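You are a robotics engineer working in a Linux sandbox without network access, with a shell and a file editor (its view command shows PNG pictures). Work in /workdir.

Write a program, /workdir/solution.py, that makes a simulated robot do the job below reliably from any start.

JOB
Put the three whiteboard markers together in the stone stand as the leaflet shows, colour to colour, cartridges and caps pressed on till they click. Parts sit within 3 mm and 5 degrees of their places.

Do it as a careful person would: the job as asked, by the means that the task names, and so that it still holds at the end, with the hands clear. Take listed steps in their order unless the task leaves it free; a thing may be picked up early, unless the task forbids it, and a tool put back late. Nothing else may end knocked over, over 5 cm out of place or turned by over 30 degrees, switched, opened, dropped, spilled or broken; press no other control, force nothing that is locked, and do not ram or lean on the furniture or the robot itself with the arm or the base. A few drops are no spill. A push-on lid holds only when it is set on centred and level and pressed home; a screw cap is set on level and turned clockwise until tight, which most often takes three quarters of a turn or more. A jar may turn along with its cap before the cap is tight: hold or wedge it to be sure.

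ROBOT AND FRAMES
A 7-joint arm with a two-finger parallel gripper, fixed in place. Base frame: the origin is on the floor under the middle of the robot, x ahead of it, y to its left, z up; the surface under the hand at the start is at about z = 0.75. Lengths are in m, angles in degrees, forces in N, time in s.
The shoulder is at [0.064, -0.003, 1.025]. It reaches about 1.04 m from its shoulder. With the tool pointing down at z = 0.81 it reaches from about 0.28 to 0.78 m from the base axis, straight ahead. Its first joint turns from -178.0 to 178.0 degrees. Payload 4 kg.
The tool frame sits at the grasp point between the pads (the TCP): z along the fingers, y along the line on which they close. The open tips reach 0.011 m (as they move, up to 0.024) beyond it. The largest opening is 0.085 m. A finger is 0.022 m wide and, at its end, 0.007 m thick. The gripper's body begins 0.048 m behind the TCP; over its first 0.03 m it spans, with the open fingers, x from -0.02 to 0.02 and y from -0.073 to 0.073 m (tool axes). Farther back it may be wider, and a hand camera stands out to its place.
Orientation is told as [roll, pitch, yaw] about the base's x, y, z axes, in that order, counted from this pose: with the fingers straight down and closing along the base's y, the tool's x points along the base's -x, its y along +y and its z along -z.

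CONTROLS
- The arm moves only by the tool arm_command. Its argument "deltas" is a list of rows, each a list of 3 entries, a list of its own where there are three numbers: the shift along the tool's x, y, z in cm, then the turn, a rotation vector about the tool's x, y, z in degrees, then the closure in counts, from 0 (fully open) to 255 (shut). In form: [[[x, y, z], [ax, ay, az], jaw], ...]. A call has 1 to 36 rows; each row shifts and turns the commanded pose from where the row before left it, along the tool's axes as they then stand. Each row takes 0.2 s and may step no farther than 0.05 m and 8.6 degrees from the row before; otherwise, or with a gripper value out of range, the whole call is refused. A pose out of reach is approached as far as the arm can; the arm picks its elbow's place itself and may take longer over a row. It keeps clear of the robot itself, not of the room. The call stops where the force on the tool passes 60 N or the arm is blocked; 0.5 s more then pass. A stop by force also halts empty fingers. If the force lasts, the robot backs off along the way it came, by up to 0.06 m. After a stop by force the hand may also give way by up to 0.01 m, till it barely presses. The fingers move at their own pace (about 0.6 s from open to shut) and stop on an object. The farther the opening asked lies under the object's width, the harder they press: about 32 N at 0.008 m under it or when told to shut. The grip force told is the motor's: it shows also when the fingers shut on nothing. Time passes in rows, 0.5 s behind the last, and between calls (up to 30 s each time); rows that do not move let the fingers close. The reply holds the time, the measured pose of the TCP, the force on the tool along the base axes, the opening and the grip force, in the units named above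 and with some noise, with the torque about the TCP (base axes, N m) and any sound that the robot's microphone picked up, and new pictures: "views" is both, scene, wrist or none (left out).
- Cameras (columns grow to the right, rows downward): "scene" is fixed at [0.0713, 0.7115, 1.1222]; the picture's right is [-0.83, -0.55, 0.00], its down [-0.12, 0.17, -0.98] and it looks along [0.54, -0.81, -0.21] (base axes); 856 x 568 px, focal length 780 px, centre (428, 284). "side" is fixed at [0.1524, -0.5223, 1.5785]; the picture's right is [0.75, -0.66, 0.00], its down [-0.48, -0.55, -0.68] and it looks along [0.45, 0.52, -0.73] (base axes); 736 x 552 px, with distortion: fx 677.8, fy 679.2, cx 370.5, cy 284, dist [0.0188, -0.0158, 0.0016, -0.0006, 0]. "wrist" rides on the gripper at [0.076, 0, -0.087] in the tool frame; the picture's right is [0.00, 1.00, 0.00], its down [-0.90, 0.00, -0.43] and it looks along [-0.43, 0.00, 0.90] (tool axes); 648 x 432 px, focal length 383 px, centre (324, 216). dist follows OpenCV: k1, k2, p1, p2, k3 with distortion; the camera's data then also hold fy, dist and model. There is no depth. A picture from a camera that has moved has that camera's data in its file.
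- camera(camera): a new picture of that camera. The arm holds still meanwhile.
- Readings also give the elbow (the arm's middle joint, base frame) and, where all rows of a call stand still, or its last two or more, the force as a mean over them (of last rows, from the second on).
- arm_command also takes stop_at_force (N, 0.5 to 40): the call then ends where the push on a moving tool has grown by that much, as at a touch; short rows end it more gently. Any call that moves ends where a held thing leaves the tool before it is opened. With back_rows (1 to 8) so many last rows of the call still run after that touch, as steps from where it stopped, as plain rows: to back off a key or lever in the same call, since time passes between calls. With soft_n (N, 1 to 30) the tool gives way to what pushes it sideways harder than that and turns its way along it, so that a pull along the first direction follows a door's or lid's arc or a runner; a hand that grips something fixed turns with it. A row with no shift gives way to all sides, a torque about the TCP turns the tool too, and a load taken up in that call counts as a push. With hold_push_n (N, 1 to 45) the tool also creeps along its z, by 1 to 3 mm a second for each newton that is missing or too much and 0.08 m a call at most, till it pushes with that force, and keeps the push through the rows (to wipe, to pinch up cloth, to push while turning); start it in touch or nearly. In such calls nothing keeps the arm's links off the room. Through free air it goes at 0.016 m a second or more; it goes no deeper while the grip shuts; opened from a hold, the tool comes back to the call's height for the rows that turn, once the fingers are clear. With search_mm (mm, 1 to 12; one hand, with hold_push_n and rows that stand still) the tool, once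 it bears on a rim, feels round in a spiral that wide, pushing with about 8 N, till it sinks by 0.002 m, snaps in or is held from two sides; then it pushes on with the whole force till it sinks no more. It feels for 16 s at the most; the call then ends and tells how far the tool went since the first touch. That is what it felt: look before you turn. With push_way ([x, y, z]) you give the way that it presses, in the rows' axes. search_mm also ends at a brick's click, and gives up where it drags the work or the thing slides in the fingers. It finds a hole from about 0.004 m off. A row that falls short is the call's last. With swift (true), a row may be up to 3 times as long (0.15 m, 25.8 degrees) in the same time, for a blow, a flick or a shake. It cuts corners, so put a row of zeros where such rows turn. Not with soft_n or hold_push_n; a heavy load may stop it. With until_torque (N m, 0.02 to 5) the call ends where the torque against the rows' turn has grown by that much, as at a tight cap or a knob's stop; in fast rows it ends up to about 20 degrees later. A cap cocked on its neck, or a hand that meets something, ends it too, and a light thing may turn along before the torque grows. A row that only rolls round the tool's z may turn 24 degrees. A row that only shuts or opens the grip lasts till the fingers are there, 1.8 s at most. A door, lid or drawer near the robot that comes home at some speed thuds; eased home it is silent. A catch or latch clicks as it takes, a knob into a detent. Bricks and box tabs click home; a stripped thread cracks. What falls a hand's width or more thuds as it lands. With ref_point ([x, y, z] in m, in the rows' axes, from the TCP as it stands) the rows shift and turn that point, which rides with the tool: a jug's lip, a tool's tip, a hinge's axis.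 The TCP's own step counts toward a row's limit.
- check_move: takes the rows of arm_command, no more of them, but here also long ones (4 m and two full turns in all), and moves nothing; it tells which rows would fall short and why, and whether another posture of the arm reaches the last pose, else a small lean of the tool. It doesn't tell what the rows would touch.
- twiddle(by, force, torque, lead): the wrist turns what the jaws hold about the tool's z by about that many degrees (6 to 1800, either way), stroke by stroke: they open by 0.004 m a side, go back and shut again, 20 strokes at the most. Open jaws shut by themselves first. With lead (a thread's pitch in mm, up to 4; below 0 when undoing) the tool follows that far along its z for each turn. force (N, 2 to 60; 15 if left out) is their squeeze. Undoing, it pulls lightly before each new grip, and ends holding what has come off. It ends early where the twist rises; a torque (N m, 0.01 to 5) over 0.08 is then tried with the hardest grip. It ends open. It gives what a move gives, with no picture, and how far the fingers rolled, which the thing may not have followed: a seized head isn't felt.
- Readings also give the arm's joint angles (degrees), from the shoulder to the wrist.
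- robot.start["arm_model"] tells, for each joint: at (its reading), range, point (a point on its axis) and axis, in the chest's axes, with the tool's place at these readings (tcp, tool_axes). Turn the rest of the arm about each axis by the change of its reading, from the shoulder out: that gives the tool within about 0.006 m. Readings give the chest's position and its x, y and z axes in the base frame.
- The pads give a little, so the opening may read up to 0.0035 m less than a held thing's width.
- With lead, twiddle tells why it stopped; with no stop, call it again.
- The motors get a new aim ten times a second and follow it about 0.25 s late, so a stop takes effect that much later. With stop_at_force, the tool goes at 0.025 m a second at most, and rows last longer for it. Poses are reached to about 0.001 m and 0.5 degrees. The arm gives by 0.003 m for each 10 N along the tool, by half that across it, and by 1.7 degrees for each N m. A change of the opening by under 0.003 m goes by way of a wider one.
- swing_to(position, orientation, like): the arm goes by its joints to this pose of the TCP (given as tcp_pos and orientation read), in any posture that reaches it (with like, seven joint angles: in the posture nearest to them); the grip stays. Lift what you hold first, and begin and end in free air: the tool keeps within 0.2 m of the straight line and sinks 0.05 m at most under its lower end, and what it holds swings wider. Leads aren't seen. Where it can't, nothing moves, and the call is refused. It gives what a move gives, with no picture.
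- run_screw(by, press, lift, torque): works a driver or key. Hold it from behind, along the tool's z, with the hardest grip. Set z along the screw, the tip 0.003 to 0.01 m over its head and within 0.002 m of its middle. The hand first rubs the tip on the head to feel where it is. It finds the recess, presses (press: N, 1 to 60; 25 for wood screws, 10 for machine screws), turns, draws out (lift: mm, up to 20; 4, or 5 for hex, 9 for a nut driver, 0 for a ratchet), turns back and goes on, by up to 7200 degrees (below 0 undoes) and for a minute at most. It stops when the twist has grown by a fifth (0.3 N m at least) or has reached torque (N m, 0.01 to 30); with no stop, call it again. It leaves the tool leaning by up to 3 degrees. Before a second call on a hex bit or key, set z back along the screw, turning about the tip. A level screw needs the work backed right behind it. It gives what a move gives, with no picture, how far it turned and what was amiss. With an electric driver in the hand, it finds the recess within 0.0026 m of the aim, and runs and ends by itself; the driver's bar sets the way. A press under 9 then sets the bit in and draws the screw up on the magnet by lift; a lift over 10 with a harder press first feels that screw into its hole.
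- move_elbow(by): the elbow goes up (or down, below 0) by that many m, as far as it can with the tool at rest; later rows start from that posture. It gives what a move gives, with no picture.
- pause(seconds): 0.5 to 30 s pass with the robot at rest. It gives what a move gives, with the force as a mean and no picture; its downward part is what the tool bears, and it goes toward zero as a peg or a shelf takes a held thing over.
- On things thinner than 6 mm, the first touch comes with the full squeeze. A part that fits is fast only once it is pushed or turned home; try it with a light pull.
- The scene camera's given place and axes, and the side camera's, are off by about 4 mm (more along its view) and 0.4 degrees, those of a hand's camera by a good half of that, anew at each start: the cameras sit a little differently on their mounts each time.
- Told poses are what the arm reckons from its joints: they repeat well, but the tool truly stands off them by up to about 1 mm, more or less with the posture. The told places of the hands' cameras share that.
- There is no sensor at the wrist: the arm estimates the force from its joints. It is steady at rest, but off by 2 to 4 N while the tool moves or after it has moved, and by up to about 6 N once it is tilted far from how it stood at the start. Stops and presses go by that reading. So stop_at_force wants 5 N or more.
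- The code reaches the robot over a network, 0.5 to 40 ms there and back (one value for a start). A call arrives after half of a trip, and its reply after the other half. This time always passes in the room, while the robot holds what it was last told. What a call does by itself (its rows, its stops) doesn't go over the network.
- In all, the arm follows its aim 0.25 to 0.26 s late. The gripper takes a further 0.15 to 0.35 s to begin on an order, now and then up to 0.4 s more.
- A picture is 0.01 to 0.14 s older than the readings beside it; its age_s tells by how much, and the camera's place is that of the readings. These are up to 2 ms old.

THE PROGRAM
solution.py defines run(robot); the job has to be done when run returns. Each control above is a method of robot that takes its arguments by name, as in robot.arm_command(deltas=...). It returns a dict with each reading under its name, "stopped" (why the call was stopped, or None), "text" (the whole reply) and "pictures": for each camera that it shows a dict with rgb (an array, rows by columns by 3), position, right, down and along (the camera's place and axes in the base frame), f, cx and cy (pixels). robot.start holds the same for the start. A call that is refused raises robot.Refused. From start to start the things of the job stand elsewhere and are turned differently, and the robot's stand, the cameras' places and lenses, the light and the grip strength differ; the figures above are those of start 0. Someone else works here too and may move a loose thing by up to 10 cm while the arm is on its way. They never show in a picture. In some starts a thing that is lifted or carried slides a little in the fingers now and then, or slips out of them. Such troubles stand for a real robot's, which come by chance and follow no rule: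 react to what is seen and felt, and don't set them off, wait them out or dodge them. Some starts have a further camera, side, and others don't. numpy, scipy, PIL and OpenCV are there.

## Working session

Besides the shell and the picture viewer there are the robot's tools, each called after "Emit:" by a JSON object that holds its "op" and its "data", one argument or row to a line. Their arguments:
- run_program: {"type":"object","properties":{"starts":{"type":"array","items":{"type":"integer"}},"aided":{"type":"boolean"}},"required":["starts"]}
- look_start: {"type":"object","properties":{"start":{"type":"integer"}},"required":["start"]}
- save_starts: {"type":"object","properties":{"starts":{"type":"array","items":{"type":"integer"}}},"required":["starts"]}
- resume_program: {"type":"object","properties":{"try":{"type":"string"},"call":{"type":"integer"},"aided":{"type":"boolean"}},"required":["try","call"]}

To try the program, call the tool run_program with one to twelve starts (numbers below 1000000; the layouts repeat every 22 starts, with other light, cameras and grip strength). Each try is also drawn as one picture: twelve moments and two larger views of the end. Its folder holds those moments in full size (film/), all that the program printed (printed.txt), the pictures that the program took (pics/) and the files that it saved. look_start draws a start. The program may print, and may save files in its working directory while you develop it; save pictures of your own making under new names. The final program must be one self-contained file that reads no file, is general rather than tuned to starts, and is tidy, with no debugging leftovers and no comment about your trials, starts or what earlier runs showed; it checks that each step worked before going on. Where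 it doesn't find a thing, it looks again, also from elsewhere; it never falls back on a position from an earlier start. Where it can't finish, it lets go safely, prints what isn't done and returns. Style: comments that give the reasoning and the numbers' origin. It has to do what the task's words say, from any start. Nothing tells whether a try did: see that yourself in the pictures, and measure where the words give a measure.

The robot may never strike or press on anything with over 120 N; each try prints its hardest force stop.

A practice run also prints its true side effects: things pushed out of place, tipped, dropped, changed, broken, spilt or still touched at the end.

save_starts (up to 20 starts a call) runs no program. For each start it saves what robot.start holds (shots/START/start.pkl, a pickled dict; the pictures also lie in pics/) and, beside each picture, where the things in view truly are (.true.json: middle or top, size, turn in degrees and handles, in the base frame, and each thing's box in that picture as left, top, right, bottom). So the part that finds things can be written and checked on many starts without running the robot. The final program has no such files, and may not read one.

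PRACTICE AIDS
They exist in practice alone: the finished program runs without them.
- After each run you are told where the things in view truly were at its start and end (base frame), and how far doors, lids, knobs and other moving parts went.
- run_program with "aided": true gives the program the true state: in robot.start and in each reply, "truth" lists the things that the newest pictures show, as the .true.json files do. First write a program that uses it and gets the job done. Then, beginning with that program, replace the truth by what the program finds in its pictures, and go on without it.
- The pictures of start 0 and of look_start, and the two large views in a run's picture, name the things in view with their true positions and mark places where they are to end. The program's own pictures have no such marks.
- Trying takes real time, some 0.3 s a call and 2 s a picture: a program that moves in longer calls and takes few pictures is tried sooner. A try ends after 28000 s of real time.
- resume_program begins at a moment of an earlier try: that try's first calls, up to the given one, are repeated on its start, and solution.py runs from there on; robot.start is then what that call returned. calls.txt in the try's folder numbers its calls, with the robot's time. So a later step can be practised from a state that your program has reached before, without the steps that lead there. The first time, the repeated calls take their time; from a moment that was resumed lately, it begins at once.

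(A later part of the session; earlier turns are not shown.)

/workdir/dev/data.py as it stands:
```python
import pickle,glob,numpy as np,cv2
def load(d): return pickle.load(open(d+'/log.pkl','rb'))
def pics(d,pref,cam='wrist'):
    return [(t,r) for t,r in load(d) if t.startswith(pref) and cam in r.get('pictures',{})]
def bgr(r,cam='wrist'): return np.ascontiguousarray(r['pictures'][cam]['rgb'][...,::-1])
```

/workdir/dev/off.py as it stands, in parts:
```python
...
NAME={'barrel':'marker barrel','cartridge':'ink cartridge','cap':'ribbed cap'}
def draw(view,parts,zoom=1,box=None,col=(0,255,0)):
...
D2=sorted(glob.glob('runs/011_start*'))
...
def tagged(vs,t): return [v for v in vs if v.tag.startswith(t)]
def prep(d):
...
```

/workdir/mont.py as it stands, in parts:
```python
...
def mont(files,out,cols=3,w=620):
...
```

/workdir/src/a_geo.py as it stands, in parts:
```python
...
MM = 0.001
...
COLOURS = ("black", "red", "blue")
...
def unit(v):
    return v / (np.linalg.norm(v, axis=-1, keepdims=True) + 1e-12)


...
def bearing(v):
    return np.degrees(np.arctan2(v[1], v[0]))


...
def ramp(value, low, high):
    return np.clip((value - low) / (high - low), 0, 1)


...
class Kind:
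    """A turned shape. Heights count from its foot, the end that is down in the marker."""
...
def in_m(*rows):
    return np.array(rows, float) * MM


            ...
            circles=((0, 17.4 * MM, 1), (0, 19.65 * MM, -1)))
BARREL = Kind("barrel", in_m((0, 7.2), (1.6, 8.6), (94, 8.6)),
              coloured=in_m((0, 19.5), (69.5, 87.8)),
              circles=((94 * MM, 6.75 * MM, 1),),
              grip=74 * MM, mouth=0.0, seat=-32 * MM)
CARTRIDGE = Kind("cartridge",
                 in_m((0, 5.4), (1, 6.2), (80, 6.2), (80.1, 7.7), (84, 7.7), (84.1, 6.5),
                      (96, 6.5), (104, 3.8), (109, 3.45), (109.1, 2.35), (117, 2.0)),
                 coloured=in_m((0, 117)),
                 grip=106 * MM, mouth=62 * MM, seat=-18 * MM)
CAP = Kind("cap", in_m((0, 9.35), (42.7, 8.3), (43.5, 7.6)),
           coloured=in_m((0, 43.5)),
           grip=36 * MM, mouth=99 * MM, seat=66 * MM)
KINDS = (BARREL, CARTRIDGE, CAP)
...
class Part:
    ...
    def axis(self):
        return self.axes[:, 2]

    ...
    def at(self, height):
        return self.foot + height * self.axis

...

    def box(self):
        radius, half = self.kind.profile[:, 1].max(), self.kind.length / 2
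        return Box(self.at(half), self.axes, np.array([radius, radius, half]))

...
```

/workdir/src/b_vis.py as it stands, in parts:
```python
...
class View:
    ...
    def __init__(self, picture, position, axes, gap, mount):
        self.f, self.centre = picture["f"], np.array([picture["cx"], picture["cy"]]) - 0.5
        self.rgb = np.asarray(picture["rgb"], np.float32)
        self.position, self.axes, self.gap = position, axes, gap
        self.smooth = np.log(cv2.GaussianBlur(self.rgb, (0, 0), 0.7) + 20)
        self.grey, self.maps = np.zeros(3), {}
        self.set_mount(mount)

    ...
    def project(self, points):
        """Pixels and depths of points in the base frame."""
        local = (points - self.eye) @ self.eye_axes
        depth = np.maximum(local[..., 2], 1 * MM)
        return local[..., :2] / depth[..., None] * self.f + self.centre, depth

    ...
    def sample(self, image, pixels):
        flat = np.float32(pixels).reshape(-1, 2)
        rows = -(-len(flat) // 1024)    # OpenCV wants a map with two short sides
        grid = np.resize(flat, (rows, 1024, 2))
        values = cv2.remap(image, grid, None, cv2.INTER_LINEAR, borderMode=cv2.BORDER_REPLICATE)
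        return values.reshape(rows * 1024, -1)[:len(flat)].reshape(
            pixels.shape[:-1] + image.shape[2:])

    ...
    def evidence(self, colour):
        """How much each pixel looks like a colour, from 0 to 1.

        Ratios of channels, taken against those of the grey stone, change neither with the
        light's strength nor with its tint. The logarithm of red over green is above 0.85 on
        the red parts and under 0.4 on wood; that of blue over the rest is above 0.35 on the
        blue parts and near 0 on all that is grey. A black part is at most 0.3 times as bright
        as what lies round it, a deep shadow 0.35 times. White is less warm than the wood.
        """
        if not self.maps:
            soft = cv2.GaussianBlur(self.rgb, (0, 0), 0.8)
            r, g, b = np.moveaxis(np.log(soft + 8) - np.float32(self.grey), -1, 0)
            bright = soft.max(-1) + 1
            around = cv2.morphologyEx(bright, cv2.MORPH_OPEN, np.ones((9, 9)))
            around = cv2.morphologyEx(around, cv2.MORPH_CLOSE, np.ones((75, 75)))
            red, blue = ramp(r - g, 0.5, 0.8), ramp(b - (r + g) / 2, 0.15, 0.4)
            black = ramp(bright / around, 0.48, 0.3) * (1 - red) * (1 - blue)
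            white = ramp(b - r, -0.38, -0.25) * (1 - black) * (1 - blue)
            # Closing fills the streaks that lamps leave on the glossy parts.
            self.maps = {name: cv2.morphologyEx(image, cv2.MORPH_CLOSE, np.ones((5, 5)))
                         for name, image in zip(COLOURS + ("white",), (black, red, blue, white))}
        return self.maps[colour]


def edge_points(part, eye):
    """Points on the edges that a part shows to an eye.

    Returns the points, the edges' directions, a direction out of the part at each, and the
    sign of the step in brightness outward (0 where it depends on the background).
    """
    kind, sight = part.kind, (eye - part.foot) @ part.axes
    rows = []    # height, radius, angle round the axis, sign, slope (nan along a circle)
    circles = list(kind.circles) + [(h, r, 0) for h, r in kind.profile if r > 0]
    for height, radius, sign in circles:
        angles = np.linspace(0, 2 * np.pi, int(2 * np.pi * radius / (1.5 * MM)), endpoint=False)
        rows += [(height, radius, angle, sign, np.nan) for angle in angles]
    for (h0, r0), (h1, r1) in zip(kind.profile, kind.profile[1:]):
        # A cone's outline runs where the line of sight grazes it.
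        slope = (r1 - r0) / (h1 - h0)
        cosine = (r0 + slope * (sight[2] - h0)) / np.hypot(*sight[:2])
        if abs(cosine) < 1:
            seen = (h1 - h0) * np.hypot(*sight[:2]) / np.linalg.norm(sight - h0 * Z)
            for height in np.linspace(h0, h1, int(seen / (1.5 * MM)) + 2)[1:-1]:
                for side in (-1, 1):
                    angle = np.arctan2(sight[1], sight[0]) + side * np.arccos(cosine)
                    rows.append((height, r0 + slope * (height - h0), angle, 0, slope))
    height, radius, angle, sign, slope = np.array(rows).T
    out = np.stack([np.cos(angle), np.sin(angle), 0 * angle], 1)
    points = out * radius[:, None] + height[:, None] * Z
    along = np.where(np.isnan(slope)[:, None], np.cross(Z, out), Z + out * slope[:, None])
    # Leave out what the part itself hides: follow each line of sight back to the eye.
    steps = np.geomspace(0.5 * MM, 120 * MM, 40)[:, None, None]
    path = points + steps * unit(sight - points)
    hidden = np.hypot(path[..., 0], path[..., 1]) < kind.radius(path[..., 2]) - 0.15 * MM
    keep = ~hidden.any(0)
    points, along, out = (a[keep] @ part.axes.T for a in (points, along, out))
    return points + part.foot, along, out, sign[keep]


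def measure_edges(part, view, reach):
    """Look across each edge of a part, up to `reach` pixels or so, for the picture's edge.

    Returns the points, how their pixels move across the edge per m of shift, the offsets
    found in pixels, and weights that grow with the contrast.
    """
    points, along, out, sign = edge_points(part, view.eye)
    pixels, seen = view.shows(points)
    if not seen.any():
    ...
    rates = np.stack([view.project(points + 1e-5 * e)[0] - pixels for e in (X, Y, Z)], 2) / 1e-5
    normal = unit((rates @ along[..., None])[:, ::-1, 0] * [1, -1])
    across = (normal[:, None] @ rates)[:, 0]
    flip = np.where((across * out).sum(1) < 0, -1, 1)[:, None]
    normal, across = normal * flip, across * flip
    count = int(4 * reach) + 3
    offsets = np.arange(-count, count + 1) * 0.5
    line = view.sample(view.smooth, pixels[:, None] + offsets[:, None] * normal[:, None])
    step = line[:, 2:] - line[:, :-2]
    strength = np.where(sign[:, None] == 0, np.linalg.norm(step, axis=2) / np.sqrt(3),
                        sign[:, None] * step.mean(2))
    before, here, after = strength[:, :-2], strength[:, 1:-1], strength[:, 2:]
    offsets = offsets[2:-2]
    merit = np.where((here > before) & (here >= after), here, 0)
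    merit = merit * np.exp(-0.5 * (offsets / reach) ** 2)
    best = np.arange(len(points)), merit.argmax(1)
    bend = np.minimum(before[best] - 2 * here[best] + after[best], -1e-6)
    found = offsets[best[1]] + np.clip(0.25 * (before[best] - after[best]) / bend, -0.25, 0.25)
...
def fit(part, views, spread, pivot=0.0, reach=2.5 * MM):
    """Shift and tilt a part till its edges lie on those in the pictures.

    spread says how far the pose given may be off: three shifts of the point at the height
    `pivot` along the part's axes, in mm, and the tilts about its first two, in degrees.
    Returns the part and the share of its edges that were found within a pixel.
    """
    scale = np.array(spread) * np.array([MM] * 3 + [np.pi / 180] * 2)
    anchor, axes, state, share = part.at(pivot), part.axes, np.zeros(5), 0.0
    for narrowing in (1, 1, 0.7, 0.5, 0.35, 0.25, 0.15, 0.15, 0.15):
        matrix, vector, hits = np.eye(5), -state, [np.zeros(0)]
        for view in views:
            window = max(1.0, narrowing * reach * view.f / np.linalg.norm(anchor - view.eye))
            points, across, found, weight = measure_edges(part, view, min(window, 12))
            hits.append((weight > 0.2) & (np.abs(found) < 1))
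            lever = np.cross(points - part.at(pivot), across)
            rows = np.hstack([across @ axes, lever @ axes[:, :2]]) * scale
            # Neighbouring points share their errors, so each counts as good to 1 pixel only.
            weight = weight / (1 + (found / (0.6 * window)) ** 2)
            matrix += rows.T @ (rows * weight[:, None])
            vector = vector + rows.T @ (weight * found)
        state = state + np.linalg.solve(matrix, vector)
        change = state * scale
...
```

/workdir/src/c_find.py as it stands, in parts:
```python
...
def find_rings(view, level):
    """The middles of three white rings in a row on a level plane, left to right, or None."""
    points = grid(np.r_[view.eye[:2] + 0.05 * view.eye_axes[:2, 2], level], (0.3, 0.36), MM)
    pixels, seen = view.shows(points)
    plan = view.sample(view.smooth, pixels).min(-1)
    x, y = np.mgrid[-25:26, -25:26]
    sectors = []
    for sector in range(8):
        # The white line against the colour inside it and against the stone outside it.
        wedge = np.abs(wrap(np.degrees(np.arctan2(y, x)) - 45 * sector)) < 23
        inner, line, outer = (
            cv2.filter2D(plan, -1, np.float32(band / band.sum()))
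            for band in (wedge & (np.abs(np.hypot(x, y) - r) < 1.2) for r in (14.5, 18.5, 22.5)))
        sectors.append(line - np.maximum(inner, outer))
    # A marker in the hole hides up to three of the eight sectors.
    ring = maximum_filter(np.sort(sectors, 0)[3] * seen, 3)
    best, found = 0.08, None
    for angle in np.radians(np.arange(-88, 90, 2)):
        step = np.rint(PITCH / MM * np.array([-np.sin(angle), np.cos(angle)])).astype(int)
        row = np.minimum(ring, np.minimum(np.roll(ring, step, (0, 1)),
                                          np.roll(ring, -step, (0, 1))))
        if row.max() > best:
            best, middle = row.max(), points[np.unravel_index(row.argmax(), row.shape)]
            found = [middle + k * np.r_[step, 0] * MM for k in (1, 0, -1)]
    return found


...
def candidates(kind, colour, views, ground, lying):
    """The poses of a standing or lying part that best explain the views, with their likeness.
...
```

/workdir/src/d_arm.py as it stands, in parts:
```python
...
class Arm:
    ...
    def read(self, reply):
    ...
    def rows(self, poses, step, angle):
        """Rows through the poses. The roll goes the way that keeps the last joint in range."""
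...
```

```bash
cd /workdir && cat > dev/v1.py <<'E'
exec(open('dev/off.py').read())
ims=[]
for d in D2[:1]+D2[6:7]:
    al,T,S,B,G=prep(d)
    for kind,col in ((CARTRIDGE,'black'),(CARTRIDGE,'blue'),(BARREL,'black'),(BARREL,'red'),(CAP,'red')):
        tr=T[col+' '+NAME[kind.name]]
        vs=tagged(al,'close '+(col if kind is CAP else 'black')+' '+NAME[kind.name]); 
        if kind is CAP: p=max(candidates(kind,col,vs,G,True),key=lambda x:x[0])[1]; p,sh=fit(p,vs,(5,5,5,10,10),.02)
        else: p,sh=fit(Part(kind,col,np.r_[tr['centre'][:2],S[2]-.042],np.eye(3)),vs,(3,3,.01,1,1),0)
        v=max(vs,key=lambda v:np.linalg.norm((v.eye-p.foot)[:2])); c=v.project(p.at(kind.length*.65))[0]
        print(kind.name,sh,(p.at(kind.length/2)-tr['centre'])*1000,p.tilt)
        ims.append(draw(v,[p],4,(c,120,120)))
mont(ims,'pics/a.png',5,400)
E
python3 dev/v1.py
```

```text
cartridge 0.5510204081632653 [-0.4  -0.58  0.9 ] 0.6644279188380482
cartridge 0.6298932384341637 [0.12 0.63 0.9 ] 0.6969075845526458
barrel 0.8421052631578947 [0.44 0.31 0.4 ] 0.33309112089663795
barrel 0.6881720430107527 [0.43 0.36 0.4 ] 0.4226929585173556
cap 0.7583333333333333 [ 1.57 -0.32 -0.88] 94.42768300248592
cartridge 0.5608108108108109 [0.08 0.8  0.72] 1.2124500854373044
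cartridge 0.5075757575757576 [-0.38  0.24  0.73] 0.6537693917904268
barrel 0.7552083333333334 [ 0.27 -0.39  0.23] 0.33967504457591396
barrel 0.7204301075268817 [ 0.01 -0.71  0.23] 0.3267383548826539
cap 0.7577092511013216 [ 1.35 -0.4  -2.43] 85.00417278734838
```

View /workdir/pics/a.png

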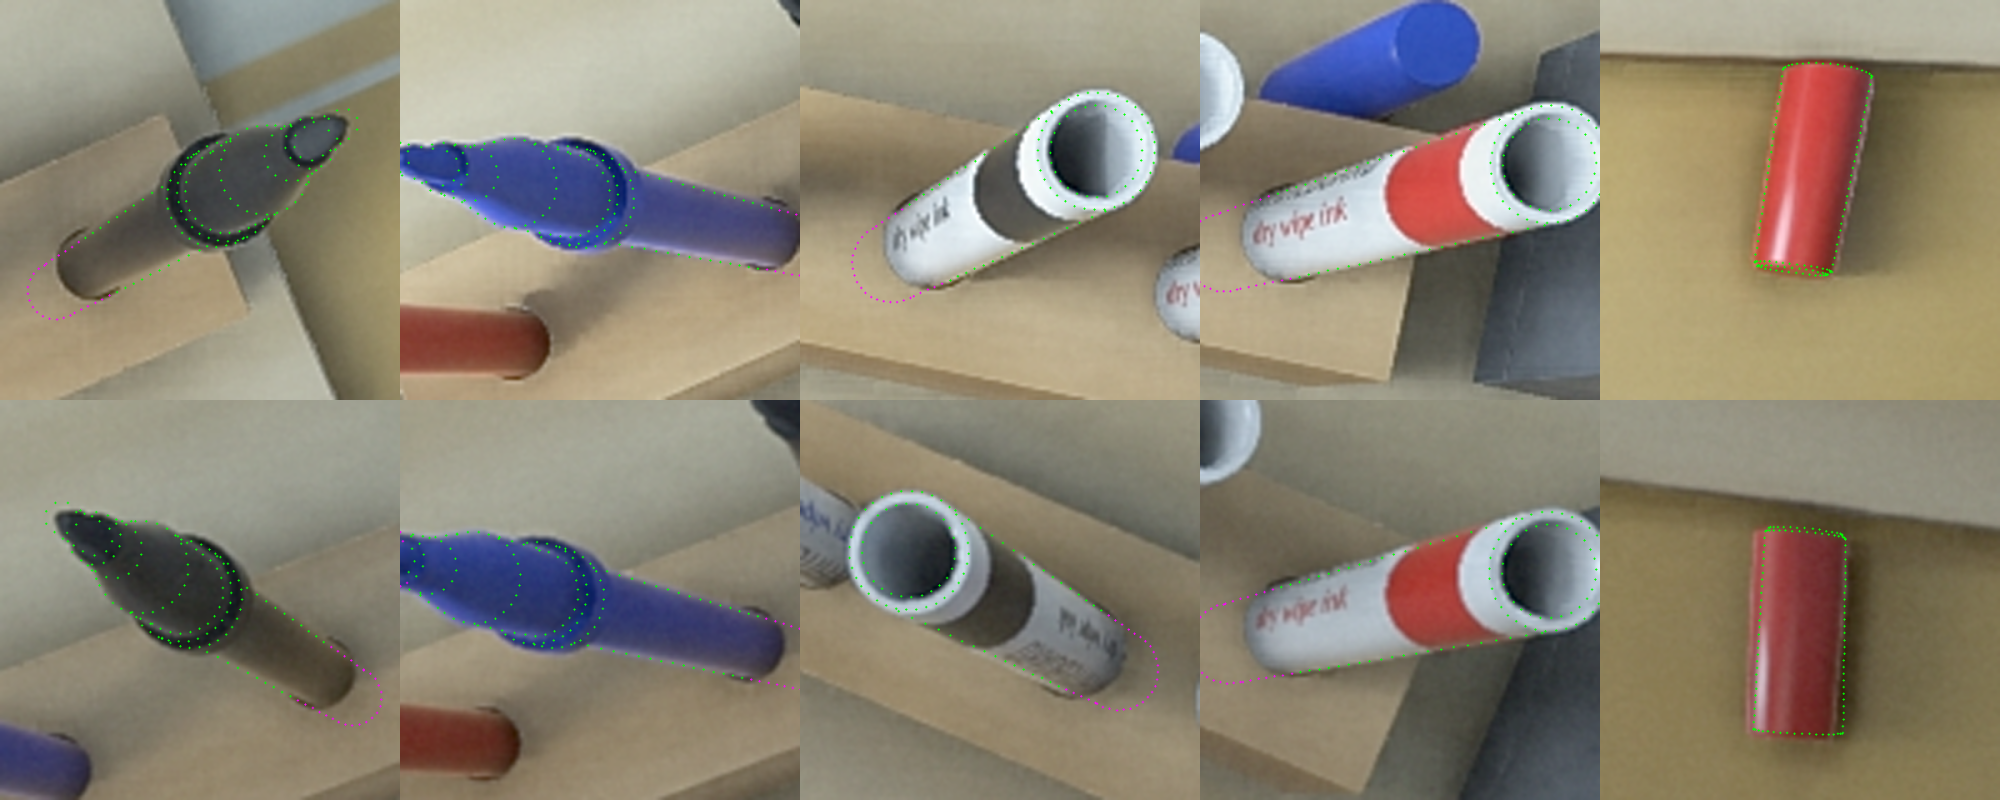

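```bash
cd /workdir && python3 - <<'E'
s=open('src/b_vis.py').read()
a=s.index("    rows = []    # height, radius"); b=s.index("def measure_edges")
s=s[:a]+'''    rows = []    # height, radius, angle round the axis, sign, slope (nan along a circle)
    for height, radius, sign in list(kind.circles) + [(h, r, 0) for h, r in kind.profile]:
        angles = np.linspace(0, 2 * np.pi, int(2 * np.pi * radius / (1.5 * MM)), endpoint=False)
        rows += [(height, radius, angle, sign, np.nan) for angle in angles]
    drawn = sum(int(2 * np.pi * radius / (1.5 * MM)) for _, radius, _ in kind.circles)
    for (h0, r0), (h1, r1) in zip(kind.profile, kind.profile[1:]):
        # A cone's outline runs where the line of sight grazes it.
        slope = (r1 - r0) / (h1 - h0)
        cosine = (r0 + slope * (sight[2] - h0)) / np.hypot(*sight[:2])
        if abs(cosine) < 1:
            seen = (h1 - h0) * np.hypot(*sight[:2]) / np.linalg.norm(sight - h0 * Z)
            for height in np.linspace(h0, h1, int(seen / (1.5 * MM)) + 2)[1:-1]:
                for side in (-1, 1):
                    angle = np.arctan2(sight[1], sight[0]) + side * np.arccos(cosine)
                    rows.append((height, r0 + slope * (height - h0), angle, 0, slope))
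    height, radius, angle, sign, slope = np.array(rows).T
    out = np.stack([np.cos(angle), np.sin(angle), 0 * angle], 1)
    points = out * radius[:, None] + height[:, None] * Z
    along = np.where(np.isnan(slope)[:, None], np.cross(Z, out), Z + out * slope[:, None])
    # Follow each line of sight both ways. With the part in front, the point is hidden. With
    # the part behind, it is not on the outline, and shows only if it is a drawn circle's.
    steps = np.geomspace(0.3 * MM, 120 * MM, 40)[:, None, None] * unit(sight - points)
    in_front, behind = (
        (np.hypot(path[..., 0], path[..., 1]) < kind.radius(path[..., 2]) - 0.1 * MM).any(0)
        for path in (points + steps, points - steps))
    keep = ~in_front & (~behind | (np.arange(len(points)) < drawn))
    points, along, out = (a[keep] @ part.axes.T for a in (points, along, out))
    return points + part.foot, along, out, sign[keep]


'''+s[b:]
s=s.replace("hits.append((weight > 0.2) & (np.abs(found) < 1))","hits.append(ramp(weight, 0, 0.3) * np.exp(-0.5 * (found / 0.8) ** 2))")
s=s.replace("the share of its edges that were found within a pixel.","the share of its edges that were found within a pixel or so.")
open('src/b_vis.py','w').write(s)
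s=open('src/a_geo.py').read()
s=s.replace("circles=((94 * MM, 6.75 * MM, 1),),","circles=((94 * MM, 6.75 * MM, 1), (87.8 * MM, 8.6 * MM, 0), (69.5 * MM, 8.6 * MM, 0)),")
s=s.replace("(109.1, 2.35), (117, 2.0)),","(109.1, 2.35), (113, 2.2),\n                      (115.5, 1.5), (117, 0.6)),")
s=s.replace("coloured=in_m((0, 117)),","coloured=in_m((0, 117)),\n                 circles=((84 * MM, 6.5 * MM, -1),),")
open('src/a_geo.py','w').write(s)
E
cat > dev/v3.py <<'E'
exec(open('dev/off.py').read())
# tune profiles on close views
sets={k:[] for k in KINDS}
for d in D2:
    al,T,S,B,G=prep(d)
    for kind in KINDS:
        for col in COLOURS:
            tr=T[col+' '+NAME[kind.name]]
            if tr['tilt']>5: continue
            vs=tagged(al,'close '+(col if kind is CAP else 'black')+' '+NAME[kind.name])
            if d.endswith('38'): continue
            z=S[2]-.042 if tr['foot_top_z'][0]>.755 else S[2]-.051
            p,sh=fit(Part(kind,col,np.r_[tr['centre'][:2],z],np.eye(3)),vs,(3,3,.01,1,1),0); sets[kind].append((p,vs,sh))
def total(kind):
    t=0;n=0
    for p,vs,_ in sets[kind]:
        for v in vs:
            _,_,f,w=measure_edges(p,v,1.5); t+=(ramp(w,0,.3)*np.exp(-.5*(f/.6)**2)).sum(); n+=len(f)
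    return t/n
for kind in KINDS:
    print(kind.name,np.round(np.percentile([s for *_,s in sets[kind]],[0,10,50]),2),total(kind))
    for it in range(2):
        best=total(kind)
        for i in range(1,len(kind.profile)):
            for j in (0,1):
                for sg in (1,-1):
                    for _ in range(4):
                        old=kind.profile.copy(); kind.profile[i,j]+=sg*(0.4,0.15)[j]*MM
                        t=total(kind) if (np.diff(kind.profile[:,0])>0).all() else 0
                        if t>best+0.0015: best=t
                        else: kind.profile=old; break
        for i in range(len(kind.circles)):
            for j in (0,1):
                for sg in (1,-1):
                    for _ in range(4):
                        old=kind.circles; c=[list(x) for x in old]; c[i][j]+=sg*(0.4,0.15)[j]*MM; kind.circles=c; t=total(kind)
                        if t>best+0.0015: best=t
                        else: kind.circles=old; break
        sets[kind]=[(fit(p,vs,(3,3,.01,1,1),0,1*MM)[0],vs,0) for p,vs,_ in sets[kind]]
    print(best,np.round(kind.profile*1000,2).tolist(),np.round(np.array(kind.circles)*1000,2).tolist())
E
time python3 dev/v3.py
```

```text
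barrel [0.53 0.58 0.68] 0.5475175333015239
0.7037864066162232 [[0.0, 7.2], [1.2, 8.9], [94.4, 8.9]] [[94.0, 6.75, 1000.0], [87.8, 8.6, 0.0], [69.5, 8.6, 0.0]]
cartridge [0.49 0.56 0.61] 0.49568040887899906
0.6806072486810038 [[0.0, 5.4], [1.0, 5.3], [80.0, 6.05], [80.1, 7.85], [84.0, 8.45], [84.9, 6.5], [94.8, 6.5], [104.0, 3.5], [108.6, 3.3], [109.1, 2.35], [113.0, 2.2], [115.5, 1.5], [117.0, 0.6]] [[84.0, 6.5, -1000.0]]
cap [0.71 0.76 0.85] 0.7599488927498222
0.8023583099957601 [[0.0, 9.35], [41.9, 8.3], [43.5, 7.6]] []
real	0m32.996s
user	0m32.166s
sys	0m1.036s
```

```bash
cd /workdir && python3 - <<'E'
s=open('src/b_vis.py').read()
s=s.replace("self.smooth = np.log(cv2.GaussianBlur(self.rgb, (0, 0), 0.7) + 20)","self.smooth = cv2.GaussianBlur(self.rgb, (0, 0), 0.7)")
s=s.replace("    step = line[:, 2:] - line[:, :-2]\n","    step = (line[:, 2:] - line[:, :-2]) / (line.mean(1, keepdims=True) + 20)\n")
s=s.replace("""            soft = cv2.GaussianBlur(self.rgb, (0, 0), 0.8)
            r, g, b = np.moveaxis(np.log(soft + 8) - np.float32(self.grey), -1, 0)
            bright = soft.max(-1) + 1
""","""            r, g, b = np.moveaxis(np.log(self.smooth + 8) - np.float32(self.grey), -1, 0)
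            bright = self.smooth.max(-1) + 1
""")
open('src/b_vis.py','w').write(s)
s=open('src/c_find.py').read()
s=s.replace("plan = view.sample(view.smooth, pixels).min(-1)","plan = np.log(view.sample(view.smooth, pixels).min(-1) + 20)")
open('src/c_find.py','w').write(s)
s=open('src/a_geo.py').read()
s=s.replace("(80.1, 7.7), (84, 7.7)","(80.1, 8.2), (84, 8.2)").replace("(1.6, 8.6), (94, 8.6)","(1.6, 8.75), (94, 8.75)").replace("8.6 * MM","8.75 * MM")
open('src/a_geo.py','w').write(s)
E
python3 dev/v3.py
```

```text
barrel [0.59 0.67 0.76] 0.6412676088222793
0.7315835352260323 [[0.0, 7.2], [1.6, 8.75], [94.4, 8.75]] [[94.0, 6.75, 1000.0], [87.4, 8.75, 0.0], [69.9, 8.6, 0.0]]
cartridge [0.56 0.61 0.7 ] 0.572214855106059
0.7872271010048737 [[0.0, 5.4], [1.0, 5.3], [80.0, 6.05], [80.1, 8.35], [84.0, 8.65], [84.5, 6.5], [95.2, 6.5], [104.0, 3.65], [109.0, 3.3], [109.1, 2.35], [113.0, 2.2], [115.5, 1.5], [117.0, 0.6]] [[84.0, 6.5, -1000.0]]
cap [0.73 0.8  0.87] 0.7861233804302481
0.82060055667172 [[0.0, 9.35], [41.9, 8.45], [43.5, 7.6]] []
```

```bash
cd /workdir && python3 - <<'E'
s=open('src/a_geo.py').read()
a=s.index('BARREL = Kind'); b=s.index('KINDS = ')
s=s[:a]+'''BARREL = Kind("barrel", in_m((0, 7.2), (1.6, 8.75), (94.3, 8.75)),
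              coloured=in_m((0, 19.5), (69.8, 87.5)),
              circles=((94.2 * MM, 6.75 * MM, 1), (87.5 * MM, 8.75 * MM, 0),
                       (69.8 * MM, 8.75 * MM, 0)),
              grip=74 * MM, mouth=0.0, seat=-32 * MM)
CARTRIDGE = Kind("cartridge",
                 in_m((0, 5.3), (1, 6.1), (80, 6.1), (80.1, 8.45), (84, 8.45), (84.1, 6.5),
                      (95.4, 6.5), (104, 3.7), (109, 3.35), (109.1, 2.35), (113, 2.2),
                      (115.5, 1.5), (117, 0.6)),
                 coloured=in_m((0, 117)),
                 circles=((84 * MM, 6.5 * MM, -1),),
                 grip=106 * MM, mouth=62 * MM, seat=-18 * MM)
CAP = Kind("cap", in_m((0, 9.35), (42, 8.45), (43.5, 7.6)),
           coloured=in_m((0, 43.5)),
           grip=36 * MM, mouth=99 * MM, seat=66 * MM)
'''+s[b:]
s=s.replace('''    def box(self):''','''    def reversed(self):
        return Part(self.kind, self.colour, self.at(self.kind.length), self.axes * [1, -1, -1])

    def box(self):''')
open('src/a_geo.py','w').write(s)
E
cat > dev/v2.py <<'E'
exec(open('dev/off.py').read())
ims=[]
for d in D2:
    al,T,S,B,G=prep(d)
    for col in COLOURS:
        tr=T[col+' ribbed cap']
        if tr['tilt']<5: continue
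        sv=tagged(al,'survey'); cl=tagged(al,'close '+col+' ribbed')
        p=max(candidates(CAP,col,sv,G,True),key=lambda x:x[0])[1]
        if (p.axis@(S-p.foot)*1)>0: p=p.reversed()   # foot toward the board = true
        for nm,vs in (('survey',sv),('close',cl),('both',sv+cl)):
            r=[fit(q,vs,(4,4,4,8,8),.022,3*MM) for q in (p,p.reversed())]
            print(d[-2:],nm,' | '.join('%.2f t%.0f h%.0f %s'%(s,q.tilt,bearing(q.axis),np.round((q.at(.02175)-tr['centre'])*1000,1)) for q,s in r),tr['tilt'],tr['yaw'])
        for v in cl: ims.append(draw(v,[r[0][0]],4,(v.project(p.at(.02))[0],100,100)))
mont(ims,'pics/a.png',5,400)
E
python3 dev/v2.py | sed 's/  */ /g'
```

```text
t2 survey 0.64 t90 h172 [ 2.5 -0.2 -0.7] | 0.75 t85 h-7 [ 1.7 -0.2 -1.1] 91 -109.0
t2 close 0.68 t96 h172 [ 2.7 -0.7 -0.2] | 0.59 t75 h-8 [ 3.2 -0.8 0.5] 91 -109.0
t2 both 0.64 t91 h172 [ 2.6 -0.4 -0.5] | 0.66 t83 h-7 [ 2.2 -0.1 -0.5] 91 -109.0
t3 survey 0.73 t90 h-102 [-0.9 0. -0.8] | 0.75 t87 h79 [-0.4 0.6 -0.6] 91 168.0
t3 close 0.73 t95 h-102 [-1. -0.3 0.8] | 0.70 t84 h80 [-0.5 0.5 -0. ] 91 168.0
t3 both 0.72 t91 h-102 [-0.8 -0.1 -0.5] | 0.74 t87 h79 [-0.5 0.5 -0.5] 91 168.0
38 survey 0.80 t90 h-108 [-0.6 0.4 -0.4] | 0.77 t89 h74 [-0. 0.9 0.2] 91 -18.0
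38 close 0.79 t90 h-108 [-0.3 0.2 0.1] | 0.74 t86 h74 [0.1 0.9 0.3] 91 -18.0
38 both 0.79 t90 h-108 [-0.4 0.3 -0.1] | 0.76 t89 h74 [0. 0.9 0.2] 91 -18.0
t7 survey 0.79 t90 h-177 [-0.2 -0.4 -0.5] | 0.74 t87 h4 [ 0.4 -0.3 -0.4] 91 -89.0
t7 close 0.84 t91 h-175 [ 0.2 -0.3 -1.9] | 0.73 t85 h4 [ 0.9 -0.5 -2.5] 91 -89.0
t7 both 0.77 t92 h-177 [-0. -0.5 -0.5] | 0.71 t86 h4 [ 0.4 -0.3 -0.6] 91 -89.0
t8 survey 0.78 t101 h-98 [ 0.1 -1.1 0.4] | 0.77 t78 h82 [ 0.3 -0.3 -0. ] 78 30.0
t8 close 0.77 t99 h-99 [ 0.2 -1.3 -0. ] | 0.82 t79 h81 [ 0.4 -0.6 -0.7] 78 30.0
t8 both 0.78 t100 h-99 [ 0.1 -1.2 0.2] | 0.78 t77 h82 [ 0.4 -0.4 -0.2] 78 30.0
```

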